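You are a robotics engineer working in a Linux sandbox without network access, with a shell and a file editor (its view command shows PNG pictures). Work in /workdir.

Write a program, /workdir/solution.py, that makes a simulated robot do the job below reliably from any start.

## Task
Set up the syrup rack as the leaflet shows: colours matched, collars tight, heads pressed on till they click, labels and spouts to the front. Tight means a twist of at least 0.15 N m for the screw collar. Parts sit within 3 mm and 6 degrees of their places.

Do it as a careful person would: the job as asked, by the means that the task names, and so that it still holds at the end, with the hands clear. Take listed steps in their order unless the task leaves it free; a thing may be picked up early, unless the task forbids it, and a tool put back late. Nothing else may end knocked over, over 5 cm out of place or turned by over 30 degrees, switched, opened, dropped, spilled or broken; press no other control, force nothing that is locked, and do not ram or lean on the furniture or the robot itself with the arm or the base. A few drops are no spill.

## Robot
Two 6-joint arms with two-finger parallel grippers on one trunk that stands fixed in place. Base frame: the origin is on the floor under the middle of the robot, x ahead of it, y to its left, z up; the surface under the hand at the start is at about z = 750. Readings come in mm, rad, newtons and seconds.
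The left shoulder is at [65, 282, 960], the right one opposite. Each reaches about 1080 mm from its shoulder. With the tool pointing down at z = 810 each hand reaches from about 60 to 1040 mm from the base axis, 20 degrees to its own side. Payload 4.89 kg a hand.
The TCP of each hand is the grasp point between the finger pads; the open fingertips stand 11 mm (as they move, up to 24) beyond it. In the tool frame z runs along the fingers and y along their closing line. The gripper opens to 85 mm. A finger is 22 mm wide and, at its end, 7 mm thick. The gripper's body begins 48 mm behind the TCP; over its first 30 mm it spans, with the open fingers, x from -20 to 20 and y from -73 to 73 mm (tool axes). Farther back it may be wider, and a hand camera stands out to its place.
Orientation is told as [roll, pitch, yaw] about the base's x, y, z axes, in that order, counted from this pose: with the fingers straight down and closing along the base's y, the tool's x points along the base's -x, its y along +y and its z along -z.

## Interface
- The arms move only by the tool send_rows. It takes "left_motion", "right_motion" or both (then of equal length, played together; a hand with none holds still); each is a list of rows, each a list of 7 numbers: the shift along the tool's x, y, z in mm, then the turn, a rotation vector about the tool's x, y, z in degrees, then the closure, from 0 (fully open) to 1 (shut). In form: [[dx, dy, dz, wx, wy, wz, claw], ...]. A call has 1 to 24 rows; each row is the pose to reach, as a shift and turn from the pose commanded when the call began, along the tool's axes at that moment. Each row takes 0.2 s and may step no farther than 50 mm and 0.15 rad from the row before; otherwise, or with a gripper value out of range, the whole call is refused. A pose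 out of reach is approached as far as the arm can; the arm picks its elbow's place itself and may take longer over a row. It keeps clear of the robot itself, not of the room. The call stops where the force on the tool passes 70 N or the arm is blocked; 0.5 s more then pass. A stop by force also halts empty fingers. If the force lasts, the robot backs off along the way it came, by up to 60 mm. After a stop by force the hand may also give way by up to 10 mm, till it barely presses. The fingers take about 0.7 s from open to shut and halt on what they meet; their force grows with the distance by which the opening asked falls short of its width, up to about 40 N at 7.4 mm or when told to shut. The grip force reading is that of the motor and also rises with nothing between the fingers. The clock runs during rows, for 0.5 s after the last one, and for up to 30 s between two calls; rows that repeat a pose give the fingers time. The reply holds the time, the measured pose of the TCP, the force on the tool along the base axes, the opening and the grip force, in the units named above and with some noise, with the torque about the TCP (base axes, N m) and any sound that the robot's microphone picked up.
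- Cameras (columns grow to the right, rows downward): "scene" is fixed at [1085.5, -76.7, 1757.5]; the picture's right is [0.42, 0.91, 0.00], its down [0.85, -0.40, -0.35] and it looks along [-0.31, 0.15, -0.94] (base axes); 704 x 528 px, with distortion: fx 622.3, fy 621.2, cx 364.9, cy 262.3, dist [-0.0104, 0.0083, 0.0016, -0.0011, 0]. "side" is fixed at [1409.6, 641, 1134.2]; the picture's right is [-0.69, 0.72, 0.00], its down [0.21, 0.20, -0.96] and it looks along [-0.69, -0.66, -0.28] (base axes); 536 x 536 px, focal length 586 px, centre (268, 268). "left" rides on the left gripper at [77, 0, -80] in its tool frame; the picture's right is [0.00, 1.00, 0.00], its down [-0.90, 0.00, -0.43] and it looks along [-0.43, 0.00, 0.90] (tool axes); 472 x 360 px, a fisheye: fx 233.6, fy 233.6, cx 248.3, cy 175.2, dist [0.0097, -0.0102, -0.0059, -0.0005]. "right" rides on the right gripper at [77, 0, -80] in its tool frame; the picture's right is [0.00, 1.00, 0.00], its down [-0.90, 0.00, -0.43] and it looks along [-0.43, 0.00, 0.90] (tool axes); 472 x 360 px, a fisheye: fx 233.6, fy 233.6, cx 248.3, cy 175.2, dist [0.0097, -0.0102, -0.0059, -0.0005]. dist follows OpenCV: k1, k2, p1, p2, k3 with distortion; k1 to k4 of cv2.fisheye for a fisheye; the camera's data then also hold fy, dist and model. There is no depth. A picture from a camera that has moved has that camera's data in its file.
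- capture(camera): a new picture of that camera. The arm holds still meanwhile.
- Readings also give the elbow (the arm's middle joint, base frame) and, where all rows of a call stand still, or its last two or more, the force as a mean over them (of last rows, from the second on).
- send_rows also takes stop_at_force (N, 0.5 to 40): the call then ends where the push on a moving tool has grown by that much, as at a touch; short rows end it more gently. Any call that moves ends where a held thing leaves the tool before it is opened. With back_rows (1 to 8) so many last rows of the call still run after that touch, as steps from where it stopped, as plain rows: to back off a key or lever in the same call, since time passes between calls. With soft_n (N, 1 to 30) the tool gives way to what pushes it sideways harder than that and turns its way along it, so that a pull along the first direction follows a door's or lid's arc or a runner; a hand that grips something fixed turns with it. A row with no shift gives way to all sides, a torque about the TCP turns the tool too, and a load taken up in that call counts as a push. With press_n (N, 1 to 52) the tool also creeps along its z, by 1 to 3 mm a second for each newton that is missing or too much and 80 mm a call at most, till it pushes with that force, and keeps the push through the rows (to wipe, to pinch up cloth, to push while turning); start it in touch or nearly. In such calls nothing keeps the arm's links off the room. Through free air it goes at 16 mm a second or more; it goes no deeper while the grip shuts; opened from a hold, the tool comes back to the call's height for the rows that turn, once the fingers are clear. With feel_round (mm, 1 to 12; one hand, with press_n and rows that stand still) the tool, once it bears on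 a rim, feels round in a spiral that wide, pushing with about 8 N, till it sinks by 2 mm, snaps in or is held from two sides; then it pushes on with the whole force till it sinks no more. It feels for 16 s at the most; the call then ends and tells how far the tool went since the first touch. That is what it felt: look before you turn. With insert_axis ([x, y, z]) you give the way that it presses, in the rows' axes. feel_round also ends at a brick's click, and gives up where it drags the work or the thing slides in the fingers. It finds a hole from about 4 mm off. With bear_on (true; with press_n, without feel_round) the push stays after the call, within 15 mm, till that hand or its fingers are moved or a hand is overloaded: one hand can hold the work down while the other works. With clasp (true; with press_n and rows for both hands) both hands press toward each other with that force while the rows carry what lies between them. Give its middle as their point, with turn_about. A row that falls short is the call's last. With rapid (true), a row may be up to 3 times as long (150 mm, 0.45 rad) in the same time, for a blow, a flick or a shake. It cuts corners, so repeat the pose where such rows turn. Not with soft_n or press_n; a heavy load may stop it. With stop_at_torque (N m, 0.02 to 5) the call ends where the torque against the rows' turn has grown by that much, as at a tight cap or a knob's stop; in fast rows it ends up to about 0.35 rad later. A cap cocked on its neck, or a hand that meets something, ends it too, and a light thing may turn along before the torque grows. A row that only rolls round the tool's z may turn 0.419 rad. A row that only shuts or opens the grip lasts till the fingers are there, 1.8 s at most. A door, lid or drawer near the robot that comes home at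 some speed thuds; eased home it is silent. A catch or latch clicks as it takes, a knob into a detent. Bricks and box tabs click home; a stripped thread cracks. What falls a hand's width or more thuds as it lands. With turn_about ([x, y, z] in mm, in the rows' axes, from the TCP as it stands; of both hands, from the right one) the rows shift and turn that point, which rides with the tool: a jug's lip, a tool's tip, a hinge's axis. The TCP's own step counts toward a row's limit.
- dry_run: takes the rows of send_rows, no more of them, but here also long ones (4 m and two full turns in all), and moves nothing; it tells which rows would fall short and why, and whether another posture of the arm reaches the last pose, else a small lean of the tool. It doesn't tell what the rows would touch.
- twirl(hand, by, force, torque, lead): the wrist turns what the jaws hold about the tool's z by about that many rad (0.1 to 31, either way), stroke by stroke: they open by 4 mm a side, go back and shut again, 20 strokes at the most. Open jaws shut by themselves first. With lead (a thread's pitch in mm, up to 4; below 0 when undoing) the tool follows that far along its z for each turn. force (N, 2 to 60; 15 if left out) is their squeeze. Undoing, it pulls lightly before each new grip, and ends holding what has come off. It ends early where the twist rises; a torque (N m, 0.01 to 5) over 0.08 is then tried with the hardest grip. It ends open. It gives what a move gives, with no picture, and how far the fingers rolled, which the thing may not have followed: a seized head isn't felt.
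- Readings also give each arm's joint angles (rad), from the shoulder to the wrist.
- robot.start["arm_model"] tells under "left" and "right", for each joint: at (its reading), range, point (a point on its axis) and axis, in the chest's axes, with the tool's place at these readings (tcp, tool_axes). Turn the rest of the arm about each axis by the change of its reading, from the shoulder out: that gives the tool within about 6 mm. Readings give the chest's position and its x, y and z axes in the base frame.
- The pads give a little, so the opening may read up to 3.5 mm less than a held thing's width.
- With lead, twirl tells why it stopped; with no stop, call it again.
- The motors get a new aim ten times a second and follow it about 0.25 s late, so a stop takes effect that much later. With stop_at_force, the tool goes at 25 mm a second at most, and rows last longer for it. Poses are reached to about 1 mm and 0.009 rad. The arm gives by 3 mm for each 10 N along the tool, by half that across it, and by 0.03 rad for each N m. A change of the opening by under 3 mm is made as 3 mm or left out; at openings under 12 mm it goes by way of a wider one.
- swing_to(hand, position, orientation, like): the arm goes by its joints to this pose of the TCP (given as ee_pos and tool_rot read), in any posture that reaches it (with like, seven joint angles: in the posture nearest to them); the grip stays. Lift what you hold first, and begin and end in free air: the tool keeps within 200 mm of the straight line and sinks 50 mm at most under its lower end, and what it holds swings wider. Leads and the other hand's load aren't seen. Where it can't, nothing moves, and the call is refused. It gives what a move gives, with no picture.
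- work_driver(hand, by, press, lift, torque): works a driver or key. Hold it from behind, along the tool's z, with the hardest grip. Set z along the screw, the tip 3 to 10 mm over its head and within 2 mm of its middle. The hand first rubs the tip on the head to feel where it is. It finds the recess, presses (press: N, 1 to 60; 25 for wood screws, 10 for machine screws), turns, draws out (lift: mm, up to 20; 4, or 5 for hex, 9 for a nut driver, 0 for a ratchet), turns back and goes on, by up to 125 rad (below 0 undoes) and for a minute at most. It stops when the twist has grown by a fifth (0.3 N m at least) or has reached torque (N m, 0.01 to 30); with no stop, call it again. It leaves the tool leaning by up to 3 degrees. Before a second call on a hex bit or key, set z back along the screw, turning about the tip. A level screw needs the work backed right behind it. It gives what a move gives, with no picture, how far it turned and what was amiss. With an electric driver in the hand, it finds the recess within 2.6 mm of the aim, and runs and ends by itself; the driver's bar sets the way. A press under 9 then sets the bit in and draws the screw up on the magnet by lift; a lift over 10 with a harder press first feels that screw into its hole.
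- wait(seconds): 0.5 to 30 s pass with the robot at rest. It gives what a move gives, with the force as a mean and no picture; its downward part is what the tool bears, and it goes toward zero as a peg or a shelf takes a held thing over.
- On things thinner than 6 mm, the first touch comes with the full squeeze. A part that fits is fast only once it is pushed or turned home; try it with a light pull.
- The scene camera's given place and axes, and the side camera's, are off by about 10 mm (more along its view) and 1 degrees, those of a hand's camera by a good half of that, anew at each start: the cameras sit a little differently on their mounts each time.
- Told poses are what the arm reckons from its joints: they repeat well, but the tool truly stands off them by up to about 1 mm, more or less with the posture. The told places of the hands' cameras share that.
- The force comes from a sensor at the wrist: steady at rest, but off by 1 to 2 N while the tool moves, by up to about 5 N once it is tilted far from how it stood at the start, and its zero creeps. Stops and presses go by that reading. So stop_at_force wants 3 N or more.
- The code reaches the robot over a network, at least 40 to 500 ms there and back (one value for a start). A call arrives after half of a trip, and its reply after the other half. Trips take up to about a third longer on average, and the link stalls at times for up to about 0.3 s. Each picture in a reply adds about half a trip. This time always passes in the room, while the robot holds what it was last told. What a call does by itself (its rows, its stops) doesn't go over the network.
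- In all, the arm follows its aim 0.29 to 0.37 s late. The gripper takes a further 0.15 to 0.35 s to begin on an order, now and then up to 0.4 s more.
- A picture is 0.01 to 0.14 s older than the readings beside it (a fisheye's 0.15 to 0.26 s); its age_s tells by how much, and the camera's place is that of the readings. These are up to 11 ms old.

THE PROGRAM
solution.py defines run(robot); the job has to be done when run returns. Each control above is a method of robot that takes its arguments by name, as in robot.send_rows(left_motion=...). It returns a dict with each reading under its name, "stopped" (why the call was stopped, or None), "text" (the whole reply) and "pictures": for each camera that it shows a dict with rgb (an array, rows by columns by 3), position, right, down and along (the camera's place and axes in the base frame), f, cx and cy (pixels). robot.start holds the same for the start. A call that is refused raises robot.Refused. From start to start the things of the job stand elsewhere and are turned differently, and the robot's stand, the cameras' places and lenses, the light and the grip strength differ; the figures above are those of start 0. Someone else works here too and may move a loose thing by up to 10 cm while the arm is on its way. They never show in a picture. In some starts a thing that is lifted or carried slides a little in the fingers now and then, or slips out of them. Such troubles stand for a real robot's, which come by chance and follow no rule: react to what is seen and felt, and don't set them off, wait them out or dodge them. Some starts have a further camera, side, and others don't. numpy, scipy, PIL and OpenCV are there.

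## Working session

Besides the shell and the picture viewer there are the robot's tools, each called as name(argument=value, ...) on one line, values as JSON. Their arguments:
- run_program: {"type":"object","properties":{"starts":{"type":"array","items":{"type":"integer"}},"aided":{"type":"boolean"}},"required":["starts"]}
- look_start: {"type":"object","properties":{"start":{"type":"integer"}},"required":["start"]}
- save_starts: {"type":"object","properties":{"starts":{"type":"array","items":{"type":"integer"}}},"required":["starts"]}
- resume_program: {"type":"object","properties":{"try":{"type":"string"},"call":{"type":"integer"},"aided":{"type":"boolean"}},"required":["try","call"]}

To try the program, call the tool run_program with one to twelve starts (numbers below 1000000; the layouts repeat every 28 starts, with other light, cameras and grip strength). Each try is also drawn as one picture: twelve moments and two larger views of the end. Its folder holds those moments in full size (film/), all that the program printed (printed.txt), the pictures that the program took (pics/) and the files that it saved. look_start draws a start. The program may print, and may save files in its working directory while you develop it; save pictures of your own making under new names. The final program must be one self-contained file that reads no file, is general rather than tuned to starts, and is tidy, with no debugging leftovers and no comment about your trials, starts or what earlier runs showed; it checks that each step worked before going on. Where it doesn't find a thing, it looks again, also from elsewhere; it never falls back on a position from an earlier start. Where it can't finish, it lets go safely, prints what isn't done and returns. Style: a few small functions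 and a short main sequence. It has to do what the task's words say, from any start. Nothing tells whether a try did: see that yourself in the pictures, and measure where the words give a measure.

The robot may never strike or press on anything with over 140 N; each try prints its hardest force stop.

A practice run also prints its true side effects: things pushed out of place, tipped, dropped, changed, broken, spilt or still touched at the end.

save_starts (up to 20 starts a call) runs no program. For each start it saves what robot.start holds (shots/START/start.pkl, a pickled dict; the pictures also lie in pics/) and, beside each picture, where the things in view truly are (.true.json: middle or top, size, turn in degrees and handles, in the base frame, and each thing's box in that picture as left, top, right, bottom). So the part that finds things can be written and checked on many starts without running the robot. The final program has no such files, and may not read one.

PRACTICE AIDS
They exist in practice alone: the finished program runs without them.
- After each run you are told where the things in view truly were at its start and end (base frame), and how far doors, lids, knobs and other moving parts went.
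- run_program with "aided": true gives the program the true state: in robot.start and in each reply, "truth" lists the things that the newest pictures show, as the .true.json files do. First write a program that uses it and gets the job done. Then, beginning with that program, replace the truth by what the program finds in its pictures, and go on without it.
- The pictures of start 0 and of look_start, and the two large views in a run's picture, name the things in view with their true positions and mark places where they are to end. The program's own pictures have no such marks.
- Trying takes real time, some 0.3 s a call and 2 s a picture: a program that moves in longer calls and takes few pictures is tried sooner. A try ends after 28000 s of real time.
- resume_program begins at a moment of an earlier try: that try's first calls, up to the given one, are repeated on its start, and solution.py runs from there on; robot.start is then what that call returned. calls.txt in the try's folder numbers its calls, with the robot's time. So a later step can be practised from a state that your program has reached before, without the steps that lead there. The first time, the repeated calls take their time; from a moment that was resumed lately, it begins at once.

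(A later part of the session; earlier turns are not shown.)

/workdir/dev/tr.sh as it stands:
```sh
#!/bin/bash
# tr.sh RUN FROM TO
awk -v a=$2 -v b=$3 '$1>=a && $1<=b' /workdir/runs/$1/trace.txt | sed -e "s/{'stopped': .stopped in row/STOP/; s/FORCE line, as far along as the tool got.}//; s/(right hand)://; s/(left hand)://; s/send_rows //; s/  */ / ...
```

run_program(starts=[63,66,70,71,75,78,79,81,82,83,86,87], aided=true)

```text
start 63: the program ran to its end; ended at 1116 s after 370 calls; force stops 0; side effects: none; picture: runs/016_start63/film.png
truly, at the start (base frame, mm): syrup rack middle [791.0, 74.0, 768.0], turned 90.0 degrees; vanilla flask middle [894.0, -173.0, 825.0], turned 54.0 degrees; cream pump middle [695.0, 360.0, 840.0], turned 90.0 degrees; caramel flask middle [675.0, -193.0, 825.0], turned -90.0 degrees; orange pump middle [695.0, 432.0, 840.0], turned 90.0 degrees; mint flask middle [729.0, -286.0, 775.0], turned 69.0 degrees; green pump middle [695.0, 288.0, 840.0], turned 90.0 degrees; screw collar middle [865.0, 288.0, 766.0], turned 90.0 degrees; cream pump head middle [790.0, 448.0, 768.0], turned -140.0 degrees; screw collar middle [865.0, 360.0, 766.0], turned 90.0 degrees; orange pump head middle [794.0, 288.0, 768.0], turned 90.0 degrees; screw collar middle [877.0, 437.0, 766.0], turned 35.0 degrees; green pump head middle [799.0, 364.0, 768.0], turned -45.0 degrees; coffee cup middle [459.0, 388.0, 784.0], turned -178.0 degrees; leaflet middle [513.0, 104.0, 883.0], turned 91.0 degrees; saucer middle [456.0, 540.0, 761.0], turned -85.0 degrees
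truly, at the end (base frame, mm): syrup rack middle [750.0, 43.0, 768.0], turned 90.0 degrees; vanilla flask middle [751.0, -29.0, 827.0], turned 91.0 degrees; cream pump middle [751.0, -29.0, 858.0], turned -145.0 degrees; caramel flask middle [751.0, 42.0, 827.0], turned 92.0 degrees; orange pump middle [751.0, 42.0, 858.0], turned -162.0 degrees; mint flask middle [749.0, 114.0, 827.0], turned 91.0 degrees; green pump middle [750.0, 115.0, 858.0], turned -178.0 degrees; screw collar middle [749.0, 114.0, 892.0], turned -20.0 degrees; cream pump head middle [764.0, -29.0, 939.0], turned 90.0 degrees; screw collar middle [751.0, 42.0, 892.0], turned -13.0 degrees; orange pump head middle [764.0, 42.0, 939.0], turned 90.0 degrees; screw collar middle [751.0, -29.0, 892.0], turned -62.0 degrees; green pump head middle [764.0, 115.0, 939.0], turned 91.0 degrees; saucer middle [456.0, 540.0, 761.0], turned -85.0 degrees; coffee cup middle [459.0, 388.0, 784.0], turned -178.0 degrees; cloth napkin middle [335.0, 429.0, 752.0], its own corners [[286.0, 490.0, 751.0], [280.0, 476.0, 753.0], [285.0, 478.0, 753.0], [286.0, 483.0, 755.0]], 28% lying open

start 66: the program ran to its end; ended at 1298 s after 417 calls; force stops 0; side effects: none; picture: runs/016_start66/film.png
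truly, at the start (base frame, mm): syrup rack middle [850.0, 93.0, 768.0], turned 37.0 degrees; vanilla flask middle [923.0, -77.0, 823.0], turned 141.0 degrees; cream pump middle [745.0, 360.0, 840.0], turned 90.0 degrees; caramel flask middle [959.0, -187.0, 825.0], turned -99.0 degrees; orange pump middle [745.0, 432.0, 840.0], turned 90.0 degrees; mint flask middle [827.0, -287.0, 775.0], turned -177.0 degrees; green pump middle [745.0, 288.0, 840.0], turned 90.0 degrees; screw collar middle [915.0, 288.0, 766.0], turned 90.0 degrees; cream pump head middle [844.0, 432.0, 768.0], turned 90.0 degrees; screw collar middle [915.0, 360.0, 766.0], turned 90.0 degrees; orange pump head middle [844.0, 288.0, 768.0], turned 90.0 degrees; screw collar middle [915.0, 432.0, 766.0], turned 90.0 degrees; green pump head middle [836.0, 354.0, 768.0], turned -22.0 degrees; coffee cup middle [518.0, 381.0, 784.0], turned -179.0 degrees; saucer middle [521.0, 566.0, 761.0], turned -62.0 degrees; leaflet middle [571.0, 99.0, 883.0], turned 88.0 degrees
truly, at the end (base frame, mm): syrup rack middle [737.0, 58.0, 768.0], turned 91.0 degrees; vanilla flask middle [738.0, -15.0, 827.0], turned 92.0 degrees; cream pump middle [738.0, -15.0, 858.0], turned -141.0 degrees; caramel flask middle [736.0, 57.0, 827.0], turned 91.0 degrees; orange pump middle [736.0, 57.0, 858.0], turned 154.0 degrees; mint flask middle [736.0, 130.0, 827.0], turned 94.0 degrees; green pump middle [736.0, 130.0, 858.0], turned -172.0 degrees; screw collar middle [736.0, 130.0, 892.0], turned 3.0 degrees; cream pump head middle [752.0, -15.0, 939.0], turned 90.0 degrees; screw collar middle [736.0, 57.0, 892.0], turned -14.0 degrees; orange pump head middle [750.0, 57.0, 939.0], turned 90.0 degrees; screw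 collar middle [738.0, -15.0, 892.0], turned 3.0 degrees; green pump head middle [750.0, 130.0, 939.0], turned 90.0 degrees; saucer middle [521.0, 566.0, 761.0], turned -62.0 degrees; coffee cup middle [518.0, 381.0, 784.0], turned -179.0 degrees; cloth napkin middle [385.0, 429.0, 752.0], its own corners [[336.0, 490.0, 751.0], [330.0, 476.0, 753.0], [335.0, 478.0, 753.0], [336.0, 483.0, 755.0]], 28% lying open

start 70: the program ran to its end; ended at 1093 s after 383 calls; force stops 0; side effects: none; picture: runs/016_start70/film.png
truly, at the start (base frame, mm): syrup rack middle [719.0, 36.0, 768.0], turned -9.0 degrees; vanilla flask middle [709.0, -56.0, 788.0], turned -96.0 degrees; cream pump middle [645.0, 310.0, 840.0], turned 90.0 degrees; caramel flask middle [532.0, -178.0, 818.0], turned 176.0 degrees; orange pump middle [645.0, 382.0, 840.0], turned 90.0 degrees; mint flask middle [673.0, -329.0, 775.0], turned 69.0 degrees; green pump middle [645.0, 238.0, 840.0], turned 90.0 degrees; screw collar middle [815.0, 238.0, 766.0], turned 90.0 degrees; cream pump head middle [744.0, 382.0, 768.0], turned 90.0 degrees; screw collar middle [815.0, 310.0, 766.0], turned 90.0 degrees; orange pump head middle [744.0, 238.0, 768.0], turned 90.0 degrees; screw collar middle [830.0, 391.0, 766.0], turned 108.0 degrees; green pump head middle [744.0, 310.0, 768.0], turned 90.0 degrees; leaflet middle [440.0, 50.0, 883.0], turned 90.0 degrees; wide draining board middle [730.0, 310.0, 814.0], turned 90.0 degrees; narrow draining board middle [720.0, -190.0, 753.0], turned 90.0 degrees
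truly, at the end (base frame, mm): syrup rack middle [719.0, 36.0, 768.0], turned -9.0 degrees; vanilla flask middle [647.0, 47.0, 827.0], turned -9.0 degrees; cream pump middle [648.0, 47.0, 858.0], turned 81.0 degrees; caramel flask middle [719.0, 36.0, 827.0], turned -10.0 degrees; orange pump middle [719.0, 36.0, 858.0], turned 101.0 degrees; mint flask middle [790.0, 24.0, 827.0], turned -8.0 degrees; green pump middle [791.0, 24.0, 858.0], turned 74.0 degrees; screw collar middle [790.0, 24.0, 892.0], turned -119.0 degrees; cream pump head middle [646.0, 33.0, 939.0], turned -9.0 degrees; screw collar middle [719.0, 36.0, 892.0], turned -113.0 degrees; orange pump head middle [717.0, 22.0, 939.0], turned -10.0 degrees; screw collar middle [647.0, 47.0, 892.0], turned -93.0 degrees; green pump head middle [789.0, 11.0, 939.0], turned -8.0 degrees; saucer middle [492.0, 511.0, 761.0], turned -75.0 degrees; coffee cup middle [416.0, 340.0, 784.0], turned -180.0 degrees; wooden tray middle [431.0, -380.0, 757.0], turned 91.0 degrees

start 71: the program ran to its end; ended at 946 s after 334 calls; force stops 0; side effects: none; picture: runs/016_start71/film.png
truly, at the start (base frame, mm): syrup rack middle [700.0, -23.0, 768.0], turned -7.0 degrees; vanilla flask middle [688.0, -104.0, 797.0], turned -97.0 degrees; cream pump middle [645.0, 260.0, 840.0], turned 90.0 degrees; caramel flask middle [623.0, -274.0, 825.0], turned 69.0 degrees; orange pump middle [645.0, 332.0, 840.0], turned 90.0 degrees; mint flask middle [718.0, -273.0, 825.0], turned -156.0 degrees; green pump middle [645.0, 188.0, 840.0], turned 90.0 degrees; screw collar middle [815.0, 188.0, 766.0], turned 90.0 degrees; cream pump head middle [744.0, 332.0, 768.0], turned 90.0 degrees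; screw collar middle [815.0, 260.0, 766.0], turned 90.0 degrees; orange pump head middle [744.0, 188.0, 768.0], turned 90.0 degrees; screw collar middle [815.0, 332.0, 766.0], turned 90.0 degrees; green pump head middle [744.0, 260.0, 768.0], turned 90.0 degrees; leaflet middle [440.0, 0.0, 883.0], turned 90.0 degrees; coffee cup middle [419.0, 292.0, 784.0], turned 177.0 degrees; saucer middle [425.0, 459.0, 761.0], turned -76.0 degrees
truly, at the end (base frame, mm): syrup rack middle [700.0, -23.0, 768.0], turned -7.0 degrees; vanilla flask middle [628.0, -14.0, 827.0], turned -7.0 degrees; cream pump middle [628.0, -13.0, 858.0], turned 91.0 degrees; caramel flask middle [700.0, -23.0, 827.0], turned -6.0 degrees; orange pump middle [700.0, -22.0, 858.0], turned 77.0 degrees; mint flask middle [771.0, -33.0, 827.0], turned -7.0 degrees; green pump middle [771.0, -33.0, 858.0], turned 75.0 degrees; screw collar middle [771.0, -33.0, 892.0], turned -114.0 degrees; cream pump head middle [627.0, -27.0, 939.0], turned -5.0 degrees; screw collar middle [628.0, -14.0, 892.0], turned -115.0 degrees; orange pump head middle [698.0, -36.0, 939.0], turned -7.0 degrees; screw collar middle [700.0, -23.0, 892.0], turned -103.0 degrees; green pump head middle [769.0, -47.0, 939.0], turned -7.0 degrees; saucer middle [425.0, 459.0, 761.0], turned -76.0 degrees; wooden tray middle [418.0, -409.0, 757.0], turned 83.0 degrees; coffee cup middle [419.0, 292.0, 784.0], turned 177.0 degrees

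start 75: the program ran to its end; ended at 1118 s after 375 calls; force stops 0; side effects: none; picture: runs/016_start75/film.png
truly, at the start (base frame, mm): syrup rack middle [721.0, -2.0, 768.0], turned -47.0 degrees; vanilla flask middle [808.0, -230.0, 825.0], turned 87.0 degrees; cream pump middle [645.0, 260.0, 840.0], turned 90.0 degrees; caramel flask middle [665.0, -304.0, 825.0], turned 48.0 degrees; orange pump middle [645.0, 332.0, 840.0], turned 90.0 degrees; mint flask middle [788.0, -156.0, 785.0], turned 128.0 degrees; green pump middle [645.0, 188.0, 840.0], turned 90.0 degrees; screw collar middle [815.0, 188.0, 766.0], turned 90.0 degrees; cream pump head middle [744.0, 332.0, 768.0], turned 90.0 degrees; screw collar middle [815.0, 260.0, 766.0], turned 90.0 degrees; orange pump head middle [744.0, 188.0, 768.0], turned 90.0 degrees; screw collar middle [815.0, 332.0, 766.0], turned 90.0 degrees; green pump head middle [744.0, 260.0, 768.0], turned 90.0 degrees; wide draining board middle [730.0, 260.0, 814.0], turned 90.0 degrees; leaflet middle [447.0, -19.0, 883.0], turned 89.0 degrees; coffee cup middle [452.0, 283.0, 784.0], turned -176.0 degrees
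truly, at the end (base frame, mm): syrup rack middle [721.0, -2.0, 768.0], turned -47.0 degrees; vanilla flask middle [673.0, 51.0, 827.0], turned -48.0 degrees; cream pump middle [673.0, 51.0, 858.0], turned 50.0 degrees; caramel flask middle [721.0, -1.0, 827.0], turned -48.0 degrees; orange pump middle [721.0, -1.0, 858.0], turned 28.0 degrees; mint flask middle [771.0, -54.0, 827.0], turned -47.0 degrees; green pump middle [770.0, -54.0, 858.0], turned 28.0 degrees; screw collar middle [771.0, -54.0, 892.0], turned -140.0 degrees; cream pump head middle [663.0, 42.0, 939.0], turned -44.0 degrees; screw collar middle [721.0, -1.0, 892.0], turned -166.0 degrees; orange pump head middle [710.0, -11.0, 939.0], turned -48.0 degrees; screw collar middle [673.0, 51.0, 892.0], turned -169.0 degrees; green pump head middle [760.0, -63.0, 939.0], turned -49.0 degrees; saucer middle [421.0, 460.0, 761.0], turned -101.0 degrees; wooden tray middle [381.0, -410.0, 757.0], turned 88.0 degrees; coffee cup middle [452.0, 283.0, 784.0], turned -176.0 degrees
51 the fingers did not get the green flask

start 78: the program ran to its end; ended at 1188 s after 403 calls; force stops 0; side effects: none; picture: runs/016_start78/film.png
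truly, at the start (base frame, mm): syrup rack middle [783.0, 89.0, 768.0], turned 107.0 degrees; vanilla flask middle [922.0, -157.0, 825.0], turned -92.0 degrees; cream pump middle [745.0, 360.0, 840.0], turned 90.0 degrees; caramel flask middle [678.0, -278.0, 775.0], turned 91.0 degrees; orange pump middle [745.0, 432.0, 840.0], turned 90.0 degrees; mint flask middle [771.0, -41.0, 808.0], turned -25.0 degrees; green pump middle [745.0, 288.0, 840.0], turned 90.0 degrees; screw collar middle [915.0, 288.0, 766.0], turned 90.0 degrees; cream pump head middle [856.0, 455.0, 768.0], turned 127.0 degrees; screw collar middle [915.0, 360.0, 766.0], turned 90.0 degrees; orange pump head middle [844.0, 288.0, 768.0], turned 90.0 degrees; screw collar middle [915.0, 432.0, 766.0], turned 90.0 degrees; green pump head middle [844.0, 360.0, 768.0], turned 90.0 degrees; leaflet middle [540.0, 100.0, 883.0], turned 90.0 degrees; coffee cup middle [531.0, 389.0, 784.0], turned 177.0 degrees; saucer middle [544.0, 541.0, 761.0], turned -88.0 degrees
truly, at the end (base frame, mm): syrup rack middle [759.0, 63.0, 768.0], turned 107.0 degrees; vanilla flask middle [781.0, -6.0, 827.0], turned 108.0 degrees; cream pump middle [781.0, -6.0, 858.0], turned -173.0 degrees; caramel flask middle [759.0, 64.0, 827.0], turned 108.0 degrees; orange pump middle [759.0, 64.0, 858.0], turned -153.0 degrees; mint flask middle [737.0, 132.0, 827.0], turned 107.0 degrees; green pump middle [737.0, 132.0, 858.0], turned -171.0 degrees; screw collar middle [737.0, 132.0, 892.0], turned 8.0 degrees; cream pump head middle [795.0, -1.0, 939.0], turned 108.0 degrees; screw collar middle [781.0, -6.0, 892.0], turned 4.0 degrees; orange pump head middle [772.0, 68.0, 939.0], turned 106.0 degrees; screw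 collar middle [759.0, 64.0, 892.0], turned -17.0 degrees; green pump head middle [750.0, 136.0, 939.0], turned 108.0 degrees; saucer middle [544.0, 541.0, 761.0], turned -88.0 degrees; coffee cup middle [531.0, 389.0, 784.0], turned 177.0 degrees; cloth napkin middle [385.0, 429.0, 752.0], its own corners [[336.0, 490.0, 751.0], [330.0, 476.0, 753.0], [335.0, 478.0, 753.0], [336.0, 483.0, 755.0]], 28% lying open
249 the collar is not where it was

start 79: the program ran to its end; ended at 1051 s after 382 calls; force stops 0; side effects: none; picture: runs/016_start79/film.png
truly, at the start (base frame, mm): syrup rack middle [785.0, -12.0, 768.0], turned -161.0 degrees; vanilla flask middle [959.0, -439.0, 775.0], turned -84.0 degrees; cream pump middle [745.0, 210.0, 840.0], turned 90.0 degrees; caramel flask middle [729.0, -143.0, 787.0], turned 104.0 degrees; orange pump middle [745.0, 282.0, 840.0], turned 90.0 degrees; mint flask middle [879.0, -341.0, 825.0], turned -165.0 degrees; green pump middle [745.0, 138.0, 840.0], turned 90.0 degrees; screw collar middle [915.0, 138.0, 766.0], turned 90.0 degrees; cream pump head middle [844.0, 282.0, 768.0], turned 90.0 degrees; screw collar middle [915.0, 210.0, 766.0], turned 90.0 degrees; orange pump head middle [844.0, 138.0, 768.0], turned 90.0 degrees; screw collar middle [915.0, 282.0, 766.0], turned 90.0 degrees; green pump head middle [844.0, 210.0, 768.0], turned 90.0 degrees; leaflet middle [540.0, -50.0, 883.0], turned 90.0 degrees; coffee cup middle [506.0, 240.0, 784.0], turned -180.0 degrees; saucer middle [530.0, 423.0, 761.0], turned -83.0 degrees
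truly, at the end (base frame, mm): syrup rack middle [753.0, -28.0, 768.0], turned -131.0 degrees; vanilla flask middle [801.0, 26.0, 827.0], turned -131.0 degrees; cream pump middle [801.0, 27.0, 858.0], turned -36.0 degrees; caramel flask middle [754.0, -28.0, 827.0], turned -131.0 degrees; orange pump middle [754.0, -28.0, 858.0], turned -34.0 degrees; mint flask middle [707.0, -83.0, 827.0], turned -130.0 degrees; green pump middle [706.0, -82.0, 858.0], turned -34.0 degrees; screw collar middle [707.0, -83.0, 892.0], turned 111.0 degrees; cream pump head middle [791.0, 36.0, 939.0], turned -131.0 degrees; screw collar middle [754.0, -28.0, 892.0], turned 89.0 degrees; orange pump head middle [743.0, -19.0, 939.0], turned -131.0 degrees; screw collar middle [801.0, 26.0, 892.0], turned 131.0 degrees; green pump head middle [696.0, -73.0, 939.0], turned -131.0 degrees; saucer middle [530.0, 423.0, 761.0], turned -83.0 degrees; wooden tray middle [528.0, -475.0, 757.0], turned 89.0 degrees; cloth napkin middle [385.0, 279.0, 752.0], its own corners [[336.0, 340.0, 751.0], [330.0, 326.0, 753.0], [335.0, 328.0, 753.0], [336.0, 333.0, 755.0]], 28% lying open

start 81: the program ran to its end; ended at 1448 s after 463 calls; force stops 0; side effects: none; picture: runs/016_start81/film.png
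truly, at the start (base frame, mm): syrup rack middle [725.0, -63.0, 768.0], turned -86.0 degrees; vanilla flask middle [847.0, -309.0, 825.0], turned 170.0 degrees; cream pump middle [645.0, 210.0, 840.0], turned 90.0 degrees; caramel flask middle [620.0, -149.0, 775.0], turned -161.0 degrees; orange pump middle [645.0, 282.0, 840.0], turned 90.0 degrees; mint flask middle [769.0, -344.0, 825.0], turned 175.0 degrees; green pump middle [645.0, 138.0, 840.0], turned 90.0 degrees; screw collar middle [815.0, 138.0, 766.0], turned 90.0 degrees; cream pump head middle [744.0, 282.0, 768.0], turned 90.0 degrees; screw collar middle [815.0, 210.0, 766.0], turned 90.0 degrees; orange pump head middle [744.0, 138.0, 768.0], turned 90.0 degrees; screw collar middle [834.0, 290.0, 766.0], turned 129.0 degrees; green pump head middle [744.0, 210.0, 768.0], turned 90.0 degrees; leaflet middle [481.0, -85.0, 883.0], turned 88.0 degrees; wide draining board middle [730.0, 210.0, 814.0], turned 90.0 degrees; narrow draining board middle [744.0, -296.0, 753.0], turned 88.0 degrees
truly, at the end (base frame, mm): syrup rack middle [699.0, -39.0, 768.0], turned -92.0 degrees; vanilla flask middle [702.0, 33.0, 827.0], turned -90.0 degrees; cream pump middle [702.0, 33.0, 858.0], turned -126.0 degrees; caramel flask middle [699.0, -40.0, 827.0], turned -93.0 degrees; orange pump middle [699.0, -39.0, 858.0], turned 4.0 degrees; mint flask middle [696.0, -112.0, 827.0], turned -91.0 degrees; green pump middle [696.0, -111.0, 858.0], turned -5.0 degrees; screw collar middle [699.0, -40.0, 892.0], turned 164.0 degrees; cream pump head middle [688.0, 32.0, 939.0], turned -89.0 degrees; screw collar middle [696.0, -112.0, 892.0], turned 160.0 degrees; orange pump head middle [685.0, -39.0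, 939.0], turned -90.0 degrees; screw collar middle [702.0, 33.0, 892.0], turned -132.0 degrees; green pump head middle [682.0, -111.0, 939.0], turned -91.0 degrees; wooden tray middle [400.0, -470.0, 757.0], turned 90.0 degrees; saucer middle [506.0, 440.0, 761.0], turned -96.0 degrees; coffee cup middle [426.0, 241.0, 784.0], turned -179.0 degrees
325 the green flask is not where it was

start 82: the program ran to its end; ended at 1398 s after 496 calls; force stops 0; side effects: none; picture: runs/016_start82/film.png
truly, at the start (base frame, mm): syrup rack middle [799.0, -11.0, 768.0], turned 82.0 degrees; vanilla flask middle [826.0, -286.0, 825.0], turned 17.0 degrees; cream pump middle [695.0, 260.0, 840.0], turned 90.0 degrees; caramel flask middle [630.0, -96.0, 775.0], turned 7.0 degrees; orange pump middle [695.0, 332.0, 840.0], turned 90.0 degrees; mint flask middle [779.0, -204.0, 825.0], turned 36.0 degrees; green pump middle [695.0, 188.0, 840.0], turned 90.0 degrees; screw collar middle [865.0, 188.0, 766.0], turned 90.0 degrees; cream pump head middle [796.0, 329.0, 768.0], turned -10.0 degrees; screw collar middle [865.0, 260.0, 766.0], turned 90.0 degrees; orange pump head middle [794.0, 188.0, 768.0], turned 90.0 degrees; screw collar middle [865.0, 332.0, 766.0], turned 90.0 degrees; green pump head middle [794.0, 260.0, 768.0], turned 90.0 degrees; coffee cup middle [441.0, 287.0, 784.0], turned -174.0 degrees; leaflet middle [497.0, -39.0, 883.0], turned 90.0 degrees; saucer middle [492.0, 455.0, 761.0], turned -100.0 degrees
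truly, at the end (base frame, mm): syrup rack middle [767.0, -4.0, 768.0], turned 76.0 degrees; vanilla flask middle [750.0, -74.0, 827.0], turned 76.0 degrees; cream pump middle [750.0, -74.0, 858.0], turned -159.0 degrees; caramel flask middle [767.0, -4.0, 827.0], turned 76.0 degrees; orange pump middle [767.0, -4.0, 858.0], turned 120.0 degrees; mint flask middle [785.0, 65.0, 827.0], turned 75.0 degrees; green pump middle [786.0, 65.0, 858.0], turned 167.0 degrees; screw collar middle [785.0, 65.0, 892.0], turned -10.0 degrees; cream pump head middle [763.0, -77.0, 939.0], turned 75.0 degrees; screw collar middle [767.0, -4.0, 892.0], turned 88.0 degrees; orange pump head middle [780.0, -7.0, 939.0], turned 76.0 degrees; screw collar middle [750.0, -74.0, 892.0], turned -122.0 degrees; green pump head middle [799.0, 62.0, 939.0], turned 75.0 degrees; saucer middle [492.0, 455.0, 761.0], turned -100.0 degrees; wooden tray middle [442.0, -425.0, 757.0], turned 93.0 degrees; coffee cup middle [441.0, 287.0, 784.0], turned -174.0 degrees
88 the rack slipped out of the fingers
232 the collar slipped out of the fingers
367 the orange head slipped out of the fingers

start 83: the program ran to its end; ended at 1038 s after 353 calls; force stops 0; side effects: none; picture: runs/016_start83/film.png
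truly, at the start (base frame, mm): syrup rack middle [694.0, 0.0, 768.0], turned -58.0 degrees; vanilla flask middle [788.0, -241.0, 825.0], turned 62.0 degrees; cream pump middle [645.0, 260.0, 840.0], turned 90.0 degrees; caramel flask middle [528.0, -320.0, 785.0], turned -54.0 degrees; orange pump middle [645.0, 332.0, 840.0], turned 90.0 degrees; mint flask middle [672.0, -191.0, 825.0], turned -76.0 degrees; green pump middle [645.0, 188.0, 840.0], turned 90.0 degrees; screw collar middle [827.0, 200.0, 766.0], turned 77.0 degrees; cream pump head middle [744.0, 332.0, 768.0], turned 90.0 degrees; screw collar middle [815.0, 260.0, 766.0], turned 90.0 degrees; orange pump head middle [744.0, 188.0, 768.0], turned 90.0 degrees; screw collar middle [831.0, 323.0, 766.0], turned -67.0 degrees; green pump head middle [744.0, 260.0, 768.0], turned 90.0 degrees; leaflet middle [440.0, 0.0, 883.0], turned 90.0 degrees; wide draining board middle [730.0, 260.0, 814.0], turned 90.0 degrees; coffee cup middle [475.0, 280.0, 784.0], turned 180.0 degrees
truly, at the end (base frame, mm): syrup rack middle [694.0, 0.0, 768.0], turned -58.0 degrees; vanilla flask middle [656.0, 61.0, 827.0], turned -59.0 degrees; cream pump middle [655.0, 60.0, 858.0], turned 33.0 degrees; caramel flask middle [693.0, 1.0, 827.0], turned -57.0 degrees; orange pump middle [692.0, 1.0, 858.0], turned 42.0 degrees; mint flask middle [733.0, -61.0, 827.0], turned -57.0 degrees; green pump middle [732.0, -61.0, 858.0], turned 30.0 degrees; screw collar middle [693.0, 1.0, 892.0], turned 173.0 degrees; cream pump head middle [644.0, 53.0, 939.0], turned -57.0 degrees; screw collar middle [733.0, -61.0, 892.0], turned -164.0 degrees; orange pump head middle [681.0, -6.0, 939.0], turned -59.0 degrees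; screw collar middle [656.0, 61.0, 892.0], turned 28.0 degrees; green pump head middle [720.0, -68.0, 939.0], turned -58.0 degrees; saucer middle [412.0, 454.0, 761.0], turned -100.0 degrees; wooden tray middle [396.0, -398.0, 757.0], turned 97.0 degrees; coffee cup middle [475.0, 280.0, 784.0], turned 180.0 degrees

start 86: the program ran to its end; ended at 1045 s after 329 calls; force stops 0; side effects: none; picture: runs/016_start86/film.png
truly, at the start (base frame, mm): syrup rack middle [725.0, 120.0, 768.0], turned -151.0 degrees; vanilla flask middle [718.0, -178.0, 825.0], turned 66.0 degrees; cream pump middle [645.0, 360.0, 840.0], turned 90.0 degrees; caramel flask middle [596.0, -136.0, 825.0], turned 58.0 degrees; orange pump middle [645.0, 432.0, 840.0], turned 90.0 degrees; mint flask middle [721.0, -88.0, 825.0], turned -16.0 degrees; green pump middle [645.0, 288.0, 840.0], turned 90.0 degrees; screw collar middle [815.0, 288.0, 766.0], turned 90.0 degrees; cream pump head middle [744.0, 432.0, 768.0], turned 90.0 degrees; screw collar middle [815.0, 360.0, 766.0], turned 90.0 degrees; orange pump head middle [744.0, 288.0, 768.0], turned 90.0 degrees; screw collar middle [815.0, 432.0, 766.0], turned 90.0 degrees; green pump head middle [741.0, 366.0, 768.0], turned -147.0 degrees; leaflet middle [440.0, 100.0, 883.0], turned 90.0 degrees; narrow draining board middle [714.0, -140.0, 753.0], turned 92.0 degrees; saucer middle [486.0, 570.0, 761.0], turned -68.0 degrees
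truly, at the end (base frame, mm): syrup rack middle [679.0, 97.0, 768.0], turned -152.0 degrees; vanilla flask middle [742.0, 131.0, 827.0], turned -153.0 degrees; cream pump middle [742.0, 132.0, 858.0], turned -64.0 degrees; caramel flask middle [678.0, 97.0, 827.0], turned -151.0 degrees; orange pump middle [678.0, 97.0, 858.0], turned -37.0 degrees; mint flask middle [616.0, 62.0, 827.0], turned -151.0 degrees; green pump middle [616.0, 62.0, 858.0], turned -57.0 degrees; screw collar middle [616.0, 62.0, 892.0], turned 113.0 degrees; cream pump head middle [735.0, 144.0, 939.0], turned -151.0 degrees; screw collar middle [678.0, 97.0, 892.0], turned 102.0 degrees; orange pump head middle [671.0, 109.0, 939.0], turned -150.0 degrees; screw collar middle [742.0, 131.0, 892.0], turned 123.0 degrees; green pump head middle [610.0, 75.0, 939.0], turned -153.0 degrees; coffee cup middle [468.0, 383.0, 784.0], turned 177.0 degrees; saucer middle [486.0, 570.0, 761.0], turned -68.0 degrees; cloth napkin middle [285.0, 429.0, 752.0], its own corners [[236.0, 490.0, 751.0], [230.0, 476.0, 753.0], [235.0, 478.0, 753.0], [236.0, 483.0, 755.0]], 28% lying open

start 87: the program ran to its end; ended at 1684 s after 642 calls; force stops 1, the hardest at 70 N; side effects: none; picture: runs/016_start87/film.png
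truly, at the start (base frame, mm): syrup rack middle [769.0, -99.0, 768.0], turned 17.0 degrees; vanilla flask middle [817.0, -289.0, 825.0], turned 167.0 degrees; cream pump middle [695.0, 160.0, 840.0], turned 90.0 degrees; caramel flask middle [696.0, -479.0, 775.0], turned -88.0 degrees; orange pump middle [695.0, 232.0, 840.0], turned 90.0 degrees; mint flask middle [798.0, -487.0, 775.0], turned 98.0 degrees; green pump middle [695.0, 88.0, 840.0], turned 90.0 degrees; screw collar middle [865.0, 88.0, 766.0], turned 90.0 degrees; cream pump head middle [794.0, 232.0, 768.0], turned 90.0 degrees; screw collar middle [865.0, 160.0, 766.0], turned 90.0 degrees; orange pump head middle [794.0, 88.0, 768.0], turned 90.0 degrees; screw collar middle [865.0, 232.0, 766.0], turned 90.0 degrees; green pump head middle [804.0, 179.0, 768.0], turned 175.0 degrees; leaflet middle [503.0, -125.0, 883.0], turned 93.0 degrees; coffee cup middle [476.0, 185.0, 784.0], turned -175.0 degrees; narrow draining board middle [780.0, -340.0, 753.0], turned 88.0 degrees
truly, at the end (base frame, mm): syrup rack middle [729.0, -100.0, 768.0], turned 53.0 degrees; vanilla flask middle [686.0, -158.0, 827.0], turned 53.0 degrees; cream pump middle [686.0, -157.0, 858.0], turned 147.0 degrees; caramel flask middle [729.0, -100.0, 827.0], turned 53.0 degrees; orange pump middle [729.0, -100.0, 858.0], turned -70.0 degrees; mint flask middle [773.0, -43.0, 827.0], turned 53.0 degrees; green pump middle [773.0, -43.0, 858.0], turned 153.0 degrees; screw collar middle [773.0, -43.0, 892.0], turned -51.0 degrees; cream pump head middle [696.0, -166.0, 939.0], turned 52.0 degrees; screw collar middle [729.0, -100.0, 892.0], turned -33.0 degrees; orange pump head middle [740.0, -108.0, 939.0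], turned 53.0 degrees; screw collar middle [686.0, -158.0, 892.0], turned -56.0 degrees; green pump head middle [784.0, -51.0, 939.0], turned 53.0 degrees; wooden tray middle [417.0, -513.0, 757.0], turned 93.0 degrees; saucer middle [523.0, 362.0, 761.0], turned -95.0 degrees
256 the right hand was stopped on its way
381 the green flask does not go into its place
```

```bash
cd /workdir && mkdir -p backups && cp -r /tmp/src_v3 backups/ && for s in 63 66 70 71 75 78 79 81 82 83 86 87; do echo == $s $(tail -1 runs/016_start$s/trace.txt); grep -E '!!|PRINT' runs/016_start$s/trace.txt | cut -c1-170 | tail -9; done
```

```text
== 63 370 real 1487 s, cpu 75 s, 346 MB
206   !! MOVED screw collar2 [750. -31. 906.] -> [752. -30. 896.] yaw 130.0 133.0 tilt 0 0 in tool [ 1.3  0.3 17.4] [-0.9  1.3 27.3]
212   !! MOVED vanilla flask [752. -30. 827.] -> [750. -28. 827.] yaw 90.0 91.0 tilt 0 0 in tool [ 0.6  1.7 85.7] [ 3.2  1.  82.6]
== 66 417 real 1632 s, cpu 83 s, 353 MB
186  !! MOVED mint flask [735. 128. 850.] -> [736. 130. 827.] yaw 91.0 91.0 tilt 1 0 in tool [ 1.3  0.5 30.8] [-2.  -0.4 54.1]
254   !! MOVED screw collar2 [736. -15. 906.] -> [738. -15. 896.] yaw -171.0 -171.0 tilt 0 0 in tool [ 1.4  0.  17.8] [-0.6  0.5 27.8]
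279   !! MOVED screw collar1 [735.  57. 906.] -> [736.  57. 896.] yaw 180.0 -174.0 tilt 0 0 in tool [ 1.5 -0.2 16.9] [-0.1  0.3 27.1]
304   !! MOVED screw collar0 [734. 130. 909.] -> [736. 130. 896.] yaw -171.0 -172.0 tilt 0 0 in tool [ 1.7  0.2 16.7] [-0.1  0.8 30. ]
== 70 383 real 1426 s, cpu 91 s, 306 MB
262   !! MOVED screw collar1 [720.  37. 906.] -> [718.  37. 896.] yaw 78.0 78.0 tilt 0 0 in tool [-1.1  0.  16.9] [ 0.9  0.7 27. ]
286   !! MOVED screw collar0 [792.  26. 906.] -> [791.  25. 896.] yaw 73.0 72.0 tilt 0 0 in tool [-1.   0.3 17.1] [ 0.4 -0.3 27.1]
== 71 334 real 1307 s, cpu 71 s, 323 MB
188   !! MOVED screw collar1 [630. -15. 905.] -> [629. -15. 896.] yaw 79.0 82.0 tilt 2 0 in tool [ 1.3  0.5 17. ] [ 1.9 -0.2 26.1]
211   !! MOVED screw collar2 [702. -22. 906.] -> [701. -23. 896.] yaw 93.0 92.0 tilt 0 0 in tool [ 1.4  0.7 16.8] [ 1.6 -0.7 26.7]
235   !! MOVED screw collar0 [771. -31. 905.] -> [772. -32. 896.] yaw 81.0 84.0 tilt 0 0 in tool [-1.5 -0.9 17.7] [-0.1 -1.  27. ]
== 75 375 real 1491 s, cpu 75 s, 305 MB
 50   !! MOVED mint flask [ 788. -156.  785.] -> [ 794. -163.  778.] yaw 129.0 101.0 tilt 90 92 in tool [-33.   -0.5   8.9] [-32.6   9.9  14. ]
 51 PRINT the fingers did not get the green flask
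 97  !! MOVED vanilla flask [ 808. -230.  825.] -> [ 808. -230.  864.] yaw 87.0 86.0 tilt 0 1 in tool [ 1.4  0.6 30.9] [ 1.   0.5 36.8]
126  !! MOVED caramel flask [721.   0. 850.] -> [721.  -3. 827.] yaw -48.0 -47.0 tilt 1 0 in tool [ 2.3 -0.1 31.7] [-1.7 -3.  55.1]
215   !! MOVED screw collar2 [673.  54. 909.] -> [673.  52. 896.] yaw 38.0 30.0 tilt 1 0 in tool [ 2.3 -0.  17.3] [ 0.9 -1.2 30. ]
238   !! MOVED screw collar1 [722.  -1. 909.] -> [721.  -2. 896.] yaw 37.0 34.0 tilt 0 0 in tool [ 1.5 -0.3 17. ] [ 1.1 -1.7 30. ]
261   !! MOVED screw collar0 [770. -52. 906.] -> [770. -53. 896.] yaw 59.0 58.0 tilt 1 0 in tool [ 1.4  0.2 17.2] [ 0.7 -0.5 27.2]
314   !! MOVED orange pump head [745. 186. 803.] -> [735. 120. 974.] yaw 90.0 -172.0 tilt 2 2 in tool [10.3  6.8 22.2] [14.2  5.7 22.4]
== 78 403 real 1505 s, cpu 84 s, 399 MB
236   !! MOVED screw collar1 [781.  -8. 906.] -> [782.  -6. 896.] yaw -167.0 -166.0 tilt 1 0 in tool [-0.3 -0.3 16.8] [ 1.8 -0.9 26.8]
249 PRINT the collar is not where it was
274   !! MOVED screw collar2 [759.  62. 905.] -> [759.  63. 896.] yaw -178.0 -177.0 tilt 0 0 in tool [ 0.3 -0.3 18.1] [-0.7  0.  27.5]
298   !! MOVED screw collar0 [738. 130. 906.] -> [738. 132. 896.] yaw -155.0 -154.0 tilt 1 0 in tool [ 0.9 -0.4 16.4] [-1.  -0.9 26.4]
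384   !! MOVED green pump head [845. 359. 803.] -> [752. 136. 996.] yaw 91.0 110.0 tilt 1 2 in tool [-13.7  -2.4  17.6] [-16.8  -2.9  17. ]
== 79 382 real 1465 s, cpu 92 s, 331 MB
 59    !! MOVED vanilla flask [ 694. -435.  820.] -> [ 693. -431.  819.] yaw -76.0 -76.0 tilt 3 0 in tool [19.8  0.1  7.5] [20.   0.1 11.6]
259   !! MOVED screw collar1 [753. -31. 906.] -> [753. -30. 896.] yaw -68.0 -72.0 tilt 1 0 in tool [-0.8  0.2 17.6] [ 0.1  0.4 27.6]
283   !! MOVED screw collar0 [706. -83. 906.] -> [706. -82. 896.] yaw -64.0 -62.0 tilt 0 0 in tool [-0.2 -0.5 16.8] [ 0.7 -0.4 26.9]
== 81 463 real 1843 s, cpu 79 s, 342 MB
259   !! MOVED green pump [ 712. -116.  858.] -> [ 695. -109.  858.] yaw -1.0 -7.0 tilt 0 0
259   !! MOVED screw collar2 [717.  46. 898.] -> [715.  22. 895.] yaw 161.0 -120.0 tilt 11 8 in tool [ 8.4 10.5 18.1] [-29.1  -1.6  21.9]
260   !! MOVED vanilla flask [708.  28. 831.] -> [701.  30. 828.] yaw -93.0 -92.0 tilt 8 3 in tool [-16.3  -1.1  85.2] [-12.2  -6.8  88.3]
260   !! MOVED cream pump [712.  25. 861.] -> [702.  29. 859.] yaw -129.0 -128.0 tilt 8 3 in tool [-22.7  -0.8  55.5] [-15.6  -8.6  57.6]
260   !! MOVED screw collar2 [715.  22. 895.] -> [701.  27. 893.] yaw -120.0 -119.0 tilt 8 3 in tool [-29.1  -1.6  21.9] [-19.5 -12.8  24. ]
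261   !! MOVED vanilla flask [701.  30. 828.] -> [701.  34. 827.] yaw -92.0 -92.0 tilt 3 0 in tool [-12.2  -6.8  88.3] [ -8.5  -5.1 164.3]
261   !! MOVED cream pump [702.  29. 859.] -> [702.  34. 858.] yaw -128.0 -129.0 tilt 3 0 in tool [-15.6  -8.6  57.6] [-11.1  -6.5 133.4]
261   !! MOVED screw collar2 [701.  27. 893.] -> [701.  34. 892.] yaw -119.0 -120.0 tilt 3 0 in tool [-19.5 -12.8  24. ] [-13.1  -9.9  99.6]
325 PRINT the green flask is not where it was
== 82 496 real 1820 s, cpu 86 s, 370 MB
232   !! MOVED screw collar2 [866. 331. 801.] -> [866. 331. 766.] yaw 90.0 77.0 tilt 0 0 in tool [-2.   1.  16.8] [ -2.4   0.1 200.8]
232 PRINT the collar slipped out of the fingers
270   !! MOVED screw collar2 [751. -77. 908.] -> [752. -74. 908.] yaw -160.0 -86.0 tilt 17 16 in tool [-2.5 -2.7  7.7] [ 2.  -0.6  9.2]
277   !! MOVED screw collar2 [752. -74. 908.] -> [750. -74. 892.] yaw -86.0 -123.0 tilt 16 0 in tool [-1.2 -1.2  8.1] [ 0.8 -0.4 22.2]
301   !! MOVED screw collar1 [767.  -5. 908.] -> [767.  -4. 892.] yaw 171.0 87.0 tilt 9 0 in tool [0.6 1.5 8.4] [ 1.1 -0.3 18.8]
319   !! MOVED screw collar0 [786.  63. 906.] -> [785.  65. 896.] yaw -175.0 -173.0 tilt 1 0 in tool [ 1.4  0.9 17.6] [-0.7  1.7 27.6]
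325   !! MOVED screw collar0 [785.  65. 896.] -> [785.  65. 892.] yaw -173.0 -11.0 tilt 0 0 in tool [-0.5  2.4 20. ] [-0.  -0.8 19.8]
367   !! MOVED orange pump head [797. 187. 803.] -> [800. 188. 767.] yaw 91.0 95.0 tilt 0 25 in tool [10.4  6.6 22.2] [ 14.3   7.5 171.7]
367 PRINT the orange head slipped out of the fingers
== 83 353 real 1414 s, cpu 74 s, 314 MB
186   !! MOVED screw collar2 [655.  59. 906.] -> [656.  60. 896.] yaw -133.0 -133.0 tilt 0 0 in tool [-1.8  0.3 17.1] [-2.2  1.6 27.1]
209   !! MOVED screw collar0 [693.  -3. 906.] -> [693.  -1. 896.] yaw 11.0 11.0 tilt 0 0 in tool [-1.  -0.1 17.3] [-0.   1.6 27.3]
233   !! MOVED screw collar1 [732. -62. 906.] -> [731. -60. 896.] yaw 27.0 23.0 tilt 1 0 in tool [-1.6  0.2 16.7] [ 0.2  1.5 26.7]
== 86 329 real 1398 s, cpu 70 s, 360 MB
202   !! MOVED screw collar1 [679.  95. 906.] -> [679.  97. 896.] yaw -62.0 -61.0 tilt 0 0 in tool [-0.2  0.2 17.2] [ 0.4 -1.7 27.3]
224   !! MOVED screw collar0 [617.  61. 906.] -> [617.  63. 896.] yaw -56.0 -54.0 tilt 0 0 in tool [-0.   0.3 17. ] [ 1.  -1.6 27. ]
322   !! MOVED green pump head [609.  75. 946.] -> [610.  74. 939.] yaw -153.0 -153.0 tilt 1 1 in tool [-14.4   3.2  22.4] [-14.2   3.4  18.2]
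== 87 642 real 2058 s, cpu 85 s, 356 MB
 57    !! MOVED caramel flask [ 596. -514.  821.] -> [ 600. -509.  819.] yaw 60.0 60.0 tilt 5 0 in tool [ 4.5  0.1 21.7] [ 1.5 -0.9 27.6]
 82    !! MOVED mint flask [ 796. -491.  820.] -> [ 799. -490.  819.] yaw 29.0 29.0 tilt 3 0 in tool [ 5.6 -0.5 21.2] [ 4.2 -1.1 24.1]
157  !! MOVED mint flask [ 798. -489.  819.] -> [ 797. -489.  835.] yaw 30.0 30.0 tilt 0 0 in tool [ 0.8 -0.9 31.6] [ 2.  -0.4 60.3]
256 PRINT the right hand was stopped on its way
381 PRINT the green flask does not go into its place
480   !! MOVED screw collar2 [ 685. -156.  906.] -> [ 686. -157.  896.] yaw 143.0 143.0 tilt 0 0 in tool [-0.2  1.1 16.6] [ 0.3 -0.2 26.7]
505   !! MOVED screw collar1 [728. -99. 906.] -> [ 728. -100.  896.] yaw 154.0 163.0 tilt 0 0 in tool [ 0.2  0.3 16.4] [ 1.7 -0.4 26.3]
529   !! MOVED screw collar0 [772. -42. 906.] -> [773. -43. 896.] yaw 138.0 140.0 tilt 0 0 in tool [ 0.6  0.2 17.6] [ 0.8 -1.2 27.7]
```

```bash
cd /workdir && dev/tr.sh 016_start87 150 275 210 | head -70
```

```text
151 confirm [green flask+0] -> 0.53 (798.4 -487.9 818.7 h30.2 t0.0) err[-0.6 2.1 -0.3] h29.0 t0
157 !! MOVED mint flask [ 798. -489. 819.] -> [ 797. -489. 835.] yaw 30.0 30.0 tilt 0 0 in tool [ 0.8 -0.9 31.6] [ 2. -0.4 60.3]
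157 take green flask -> right (773.5 -43.4 826.5 h52.4 t0.0) (798.4 -487.7 863.3 h30.1 t0.2) err[-0.6 2.3 44.3] h29.0 t0
160 confirm [rack+2] -> 0.68 (728.8 -98.8 767.5 h52.1 t0.0) err[-1.2 2.2 -0.5] h52.0 t0
163 lower right (773.0 -42.0 826.5 h52.1 t0.0) 50 5.50 -> 28.96 (773.3 -42.1 855.5 h52.0 t0.1) err[ 0.3 1.9 -51.5] h52.0 t0
165 confirm [rack+2] -> 0.54 (728.8 -98.8 767.5 h52.2 t0.0) err[-1.2 2.2 -0.5] h52.0 t0
167 lower right (773.0 -41.9 826.5 h52.1 t0.0) 50 5.50 -> 28.86 (772.8 -42.3 855.4 h52.6 t0.1) err[-0.2 0.7 7.4] h52.0 t0
170 lower right (772.3 -40.7 826.5 h52.1 t0.0) 31.86 5.50 -> 29.06 (772.9 -40.9 855.6 h52.0 t0.4) err[-0.1 2.1 7.6] h52.0 t0
173 lower right (772.3 -43.1 826.5 h52.1 t0.0) 32.06 5.50 -> 29.16 (771.8 -43.4 855.7 h52.4 t0.4) err[-1.2 -0.4 7.7] h52.0 t0
176 lower right (773.7 -40.7 826.5 h52.1 t0.0) 32.16 5.50 -> 28.96 (773.5 -40.7 855.5 h52.0 t0.4) err[0.5 2.3 7.5] h52.0 t0
179 lower right (773.7 -43.1 826.5 h52.1 t0.0) 31.96 5.50 -> 29.06 (774.1 -42.9 855.6 h52.1 t0.1) err[1.1 0.1 7.6] h52.0 t0
182 lower right (771.6 -41.9 826.5 h52.1 t0.0) 32.06 5.50 -> 29.06 (771.6 -42.0 855.6 h52.3 t0.3) err[-1.4 1. 7.6] h52.0 t0
185 lower right (774.4 -41.9 826.5 h52.1 t0.0) 32.06 5.50 -> 28.76 (774.7 -41.2 855.3 h52.4 t0.3) err[1.7 1.8 7.3] h52.0 t0
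188 lower right (773.0 -39.5 826.5 h52.1 t0.0) 31.76 5.50 -> 29.16 (773.7 -39.7 855.7 h52.6 t0.2) err[0.7 3.3 7.7] h52.0 t0
191 lower right (773.0 -44.3 826.5 h52.1 t0.0) 32.16 5.50 -> 29.36 (773.2 -43.7 855.9 h51.9 t0.2) err[ 0.2 -0.7 7.9] h52.0 t0
194 lower right (770.9 -40.7 826.5 h52.1 t0.0) 32.36 5.50 -> 29.76 (771.8 -41.1 856.3 h52.4 t0.5) err[-1.2 1.9 8.3] h52.0 t0
197 lower right (770.9 -43.1 826.5 h52.1 t0.0) 32.76 5.50 -> 30.36 (771.0 -42.7 856.9 h52.3 t0.1) err[-2. 0.3 8.9] h52.0 t0
200 lower right (775.1 -40.7 826.5 h52.1 t0.0) 33.36 5.50 -> 29.06 (774.9 -40.6 855.6 h51.9 t0.5) err[1.9 2.4 7.6] h52.0 t0
203 lower right (775.1 -43.1 826.5 h52.1 t0.0) 32.06 5.50 -> 30.16 (774.5 -42.8 856.7 h52.3 t0.5) err[1.5 0.2 8.7] h52.0 t0
206 lower right (771.6 -39.5 826.5 h52.1 t0.0) 33.16 5.50 -> 28.96 (772.7 -40.2 855.5 h52.3 t0.3) err[-0.3 2.8 7.5] h52.0 t0
209 lower right (771.6 -44.3 826.5 h52.1 t0.0) 31.96 5.50 -> 29.26 (771.6 -43.8 855.8 h52.0 t0.5) err[-1.4 -0.8 7.8] h52.0 t0
212 lower right (774.4 -39.5 826.5 h52.1 t0.0) 32.26 5.50 -> 29.36 (774.7 -39.4 855.9 h51.9 t0.3) err[1.7 3.6 7.9] h52.0 t0
215 lower right (774.4 -44.3 826.5 h52.1 t0.0) 32.36 5.50 -> 28.86 (773.7 -43.5 855.4 h52.2 t0.4) err[ 0.7 -0.5 7.4] h52.0 t0
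218 lower right (770.2 -41.9 826.5 h52.1 t0.0) 31.86 5.50 -> 29.26 (771.3 -42.2 855.8 h52.4 t0.3) err[-1.7 0.8 7.8] h52.0 t0
221 lower right (775.8 -41.9 826.5 h52.1 t0.0) 32.26 5.50 -> 29.06 (775.1 -41.9 855.6 h52.0 t0.3) err[2.1 1.1 7.6] h52.0 t0
224 lower right (772.3 -38.3 826.5 h52.1 t0.0) 32.06 5.50 -> 29.36 (773.4 -39.0 855.9 h52.3 t0.6) err[0.4 4. 7.9] h52.0 t0
227 lower right (773.7 -38.3 826.5 h52.1 t0.0) 32.36 5.50 -> 29.56 (774.3 -38.0 856.1 h52.0 t0.3) err[1.3 5. 8.1] h52.0 t0
230 lower right (772.3 -45.5 826.5 h52.1 t0.0) 32.56 5.50 -> 29.66 (771.8 -44.9 856.2 h52.2 t0.4) err[-1.2 -1.9 8.2] h52.0 t0
233 lower right (773.7 -45.5 826.5 h52.1 t0.0) 32.66 5.50 -> 30.66 (773.2 -44.9 857.2 h52.1 t0.2) err[ 0.2 -1.9 9.2] h52.0 t0
236 lower right (770.2 -39.5 826.5 h52.1 t0.0) 33.66 5.50 -> 29.87 (772.3 -40.3 856.4 h52.1 t1.0) err[-0.7 2.7 8.4] h52.0 t0
239 lower right (770.2 -44.3 826.5 h52.1 t0.0) 32.87 5.50 -> 30.06 (770.3 -44.1 856.6 h52.1 t0.1) err[-2.7 -1.1 8.6] h52.0 t0
242 lower right (775.8 -39.5 826.5 h52.1 t0.0) 33.06 5.50 -> 29.66 (775.3 -39.5 856.2 h52.1 t0.5) err[2.3 3.5 8.2] h52.0 t0
245 lower right (775.8 -44.3 826.5 h52.1 t0.0) 32.66 5.50 -> 29.76 (774.2 -44.1 856.3 h52.1 t0.3) err[ 1.2 -1.1 8.3] h52.0 t0
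248 lower right (769.5 -40.7 826.5 h52.1 t0.0) 32.76 5.50 -> 29.86 (771.5 -42.4 856.4 h52.1 t0.6) err[-1.5 0.6 8.4] h52.0 t0
251 lower right (769.5 -43.1 826.5 h52.1 t0.0) 32.86 5.50 -> 30.56 (769.6 -42.5 857.1 h52.3 t0.3) err[-3.4 0.5 9.1] h52.0 t0
254 lower right (776.5 -40.7 826.5 h52.1 t0.0) 33.56 5.50 -> 30.26 (775.4 -39.9 856.8 h52.2 t0.7) err[2.4 3.1 8.8] h52.0 t0
256 * {} [777.0, -43.4, 893.9] F [-1.4, 1.2, 3.2] T [0.03, 0.03, -0.02] w 30.0 STOP 4 the force on the tool passed its limit at 70 N (the readings are from after the stop); the commanded pose is now the measure
256 lower right (776.5 -43.1 826.5 h52.1 t0.0) 33.26 5.50 -> (776.9 -43.1 861.9 h52.2 t0.5) err[ 3.9 -0.1 13.9] h52.0 t0
256 PRINT the right hand was stopped on its way
256 seat_flask green
256 take green flask -> right (773.0 -41.9 826.5 h52.2 t0.0) (776.9 -43.1 861.9 h52.2 t0.5) err[ 3.9 -0.1 13.9] h52.0 t0
257 * {} [772.9, -41.8, 966.2] F [0.1, -0.1, -1.8] T [0.01, 0.0, 0.03] w 25.9 {'stops so far': '1, the hardest at 70 N'}
258 confirm [rack+2] -> 0.68 (728.6 -98.7 767.5 h52.3 t0.0) err[-0.4 1.3 -0.5] h53.0 t0
259 * {} [772.9, -41.6, 918.7] F [0.1, -0.1, 17.6] T [-0.11, 0.02, -0.3] w 25.9 {'stops so far': '1, the hardest at 70 N'}
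260 * {} [771.8, -41.8, 898.2] F [2.0, -0.7, -1.8] T [-0.13, -0.23, -0.18] w 25.9 {'stops so far': '1, the hardest at 70 N'}
261 lower right (772.6 -41.7 826.5 h52.3 t0.0) 50 5.50 -> 36.86 (772.4 -41.9 863.4 h52.5 t0.3) err[ 0.4 2.1 -34.6] h57.0 t1
262 * {} [772.1, -42.1, 908.2] F [1.7, 0.2, -2.7] T [0.0, -0.17, -0.06] w 25.9 {'stops so far': '1, the hardest at 70 N'}
263 confirm [rack+2] -> 0.54 (728.2 -98.5 767.5 h52.4 t0.0) err[-0.8 1.5 -0.5] h53.0 t0
264 * {} [772.4, -41.1, 908.9] F [1.9, -2.2, -2.1] T [-0.18, -0.23, -0.05] w 25.9 {'stops so far': '1, the hardest at 70 N'}
265 * {} [772.3, -41.8, 908.4] F [2.6, -2.3, -3.4] T [-0.29, -0.35, -0.08] w 25.9 {'stops so far': '1, the hardest at 70 N'}
266 lower right (772.2 -41.5 826.5 h52.3 t0.0) 50 5.50 -> 37.86 (772.7 -41.4 864.4 h52.1 t0.3) err[ 0.7 2.6 23.4] h55.0 t1
267 * {} [772.0, -41.0, 900.3] F [2.7, -2.2, -3.6] T [-0.31, -0.3, -0.1] w 25.9 {'stops so far': '1, the hardest at 70 N'}
268 * {} [771.8, -40.8, 900.3] F [2.8, -2.9, -2.1] T [-0.36, -0.33, -0.08] w 25.9 {'stops so far': '1, the hardest at 70 N'}
269 lower right (771.5 -40.3 826.5 h52.3 t0.0) 40.86 5.50 -> 39.06 (772.0 -40.5 865.6 h52.2 t0.4) err[ 0. 3.5 24.6] h55.0 t1
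270 * {} [771.2, -41.6, 901.1] F [3.8, -0.6, -3.9] T [-0.14, -0.51, -0.12] w 25.9 {'stops so far': '1, the hardest at 70 N'}
271 * {} [771.1, -42.7, 901.0] F [3.8, 0.1, -2.6] T [-0.04, -0.48, -0.1] w 25.9 {'stops so far': '1, the hardest at 70 N'}
272 lower right (771.5 -42.7 826.5 h52.3 t0.0) 42.06 5.50 -> 36.86 (770.9 -42.9 863.4 h52.3 t0.7) err[-1.1 1.1 22.4] h55.0 t1
273 * {} [771.7, -41.0, 898.0] F [1.0, -2.3, -2.7] T [-0.29, -0.11, -0.07] w 25.9 {'stops so far': '1, the hardest at 70 N'}
274 * {} [772.9, -39.8, 898.7] F [-0.8, -1.7, -2.7] T [-0.16, 0.1, -0.04] w 25.9 {'stops so far': '1, the hardest at 70 N'}
275 lower right (772.9 -40.3 826.5 h52.3 t0.0) 39.86 5.50 -> 36.36 (773.3 -39.8 862.9 h52.7 t0.4) err[ 1.3 4.2 21.9] h55.0 t1
```

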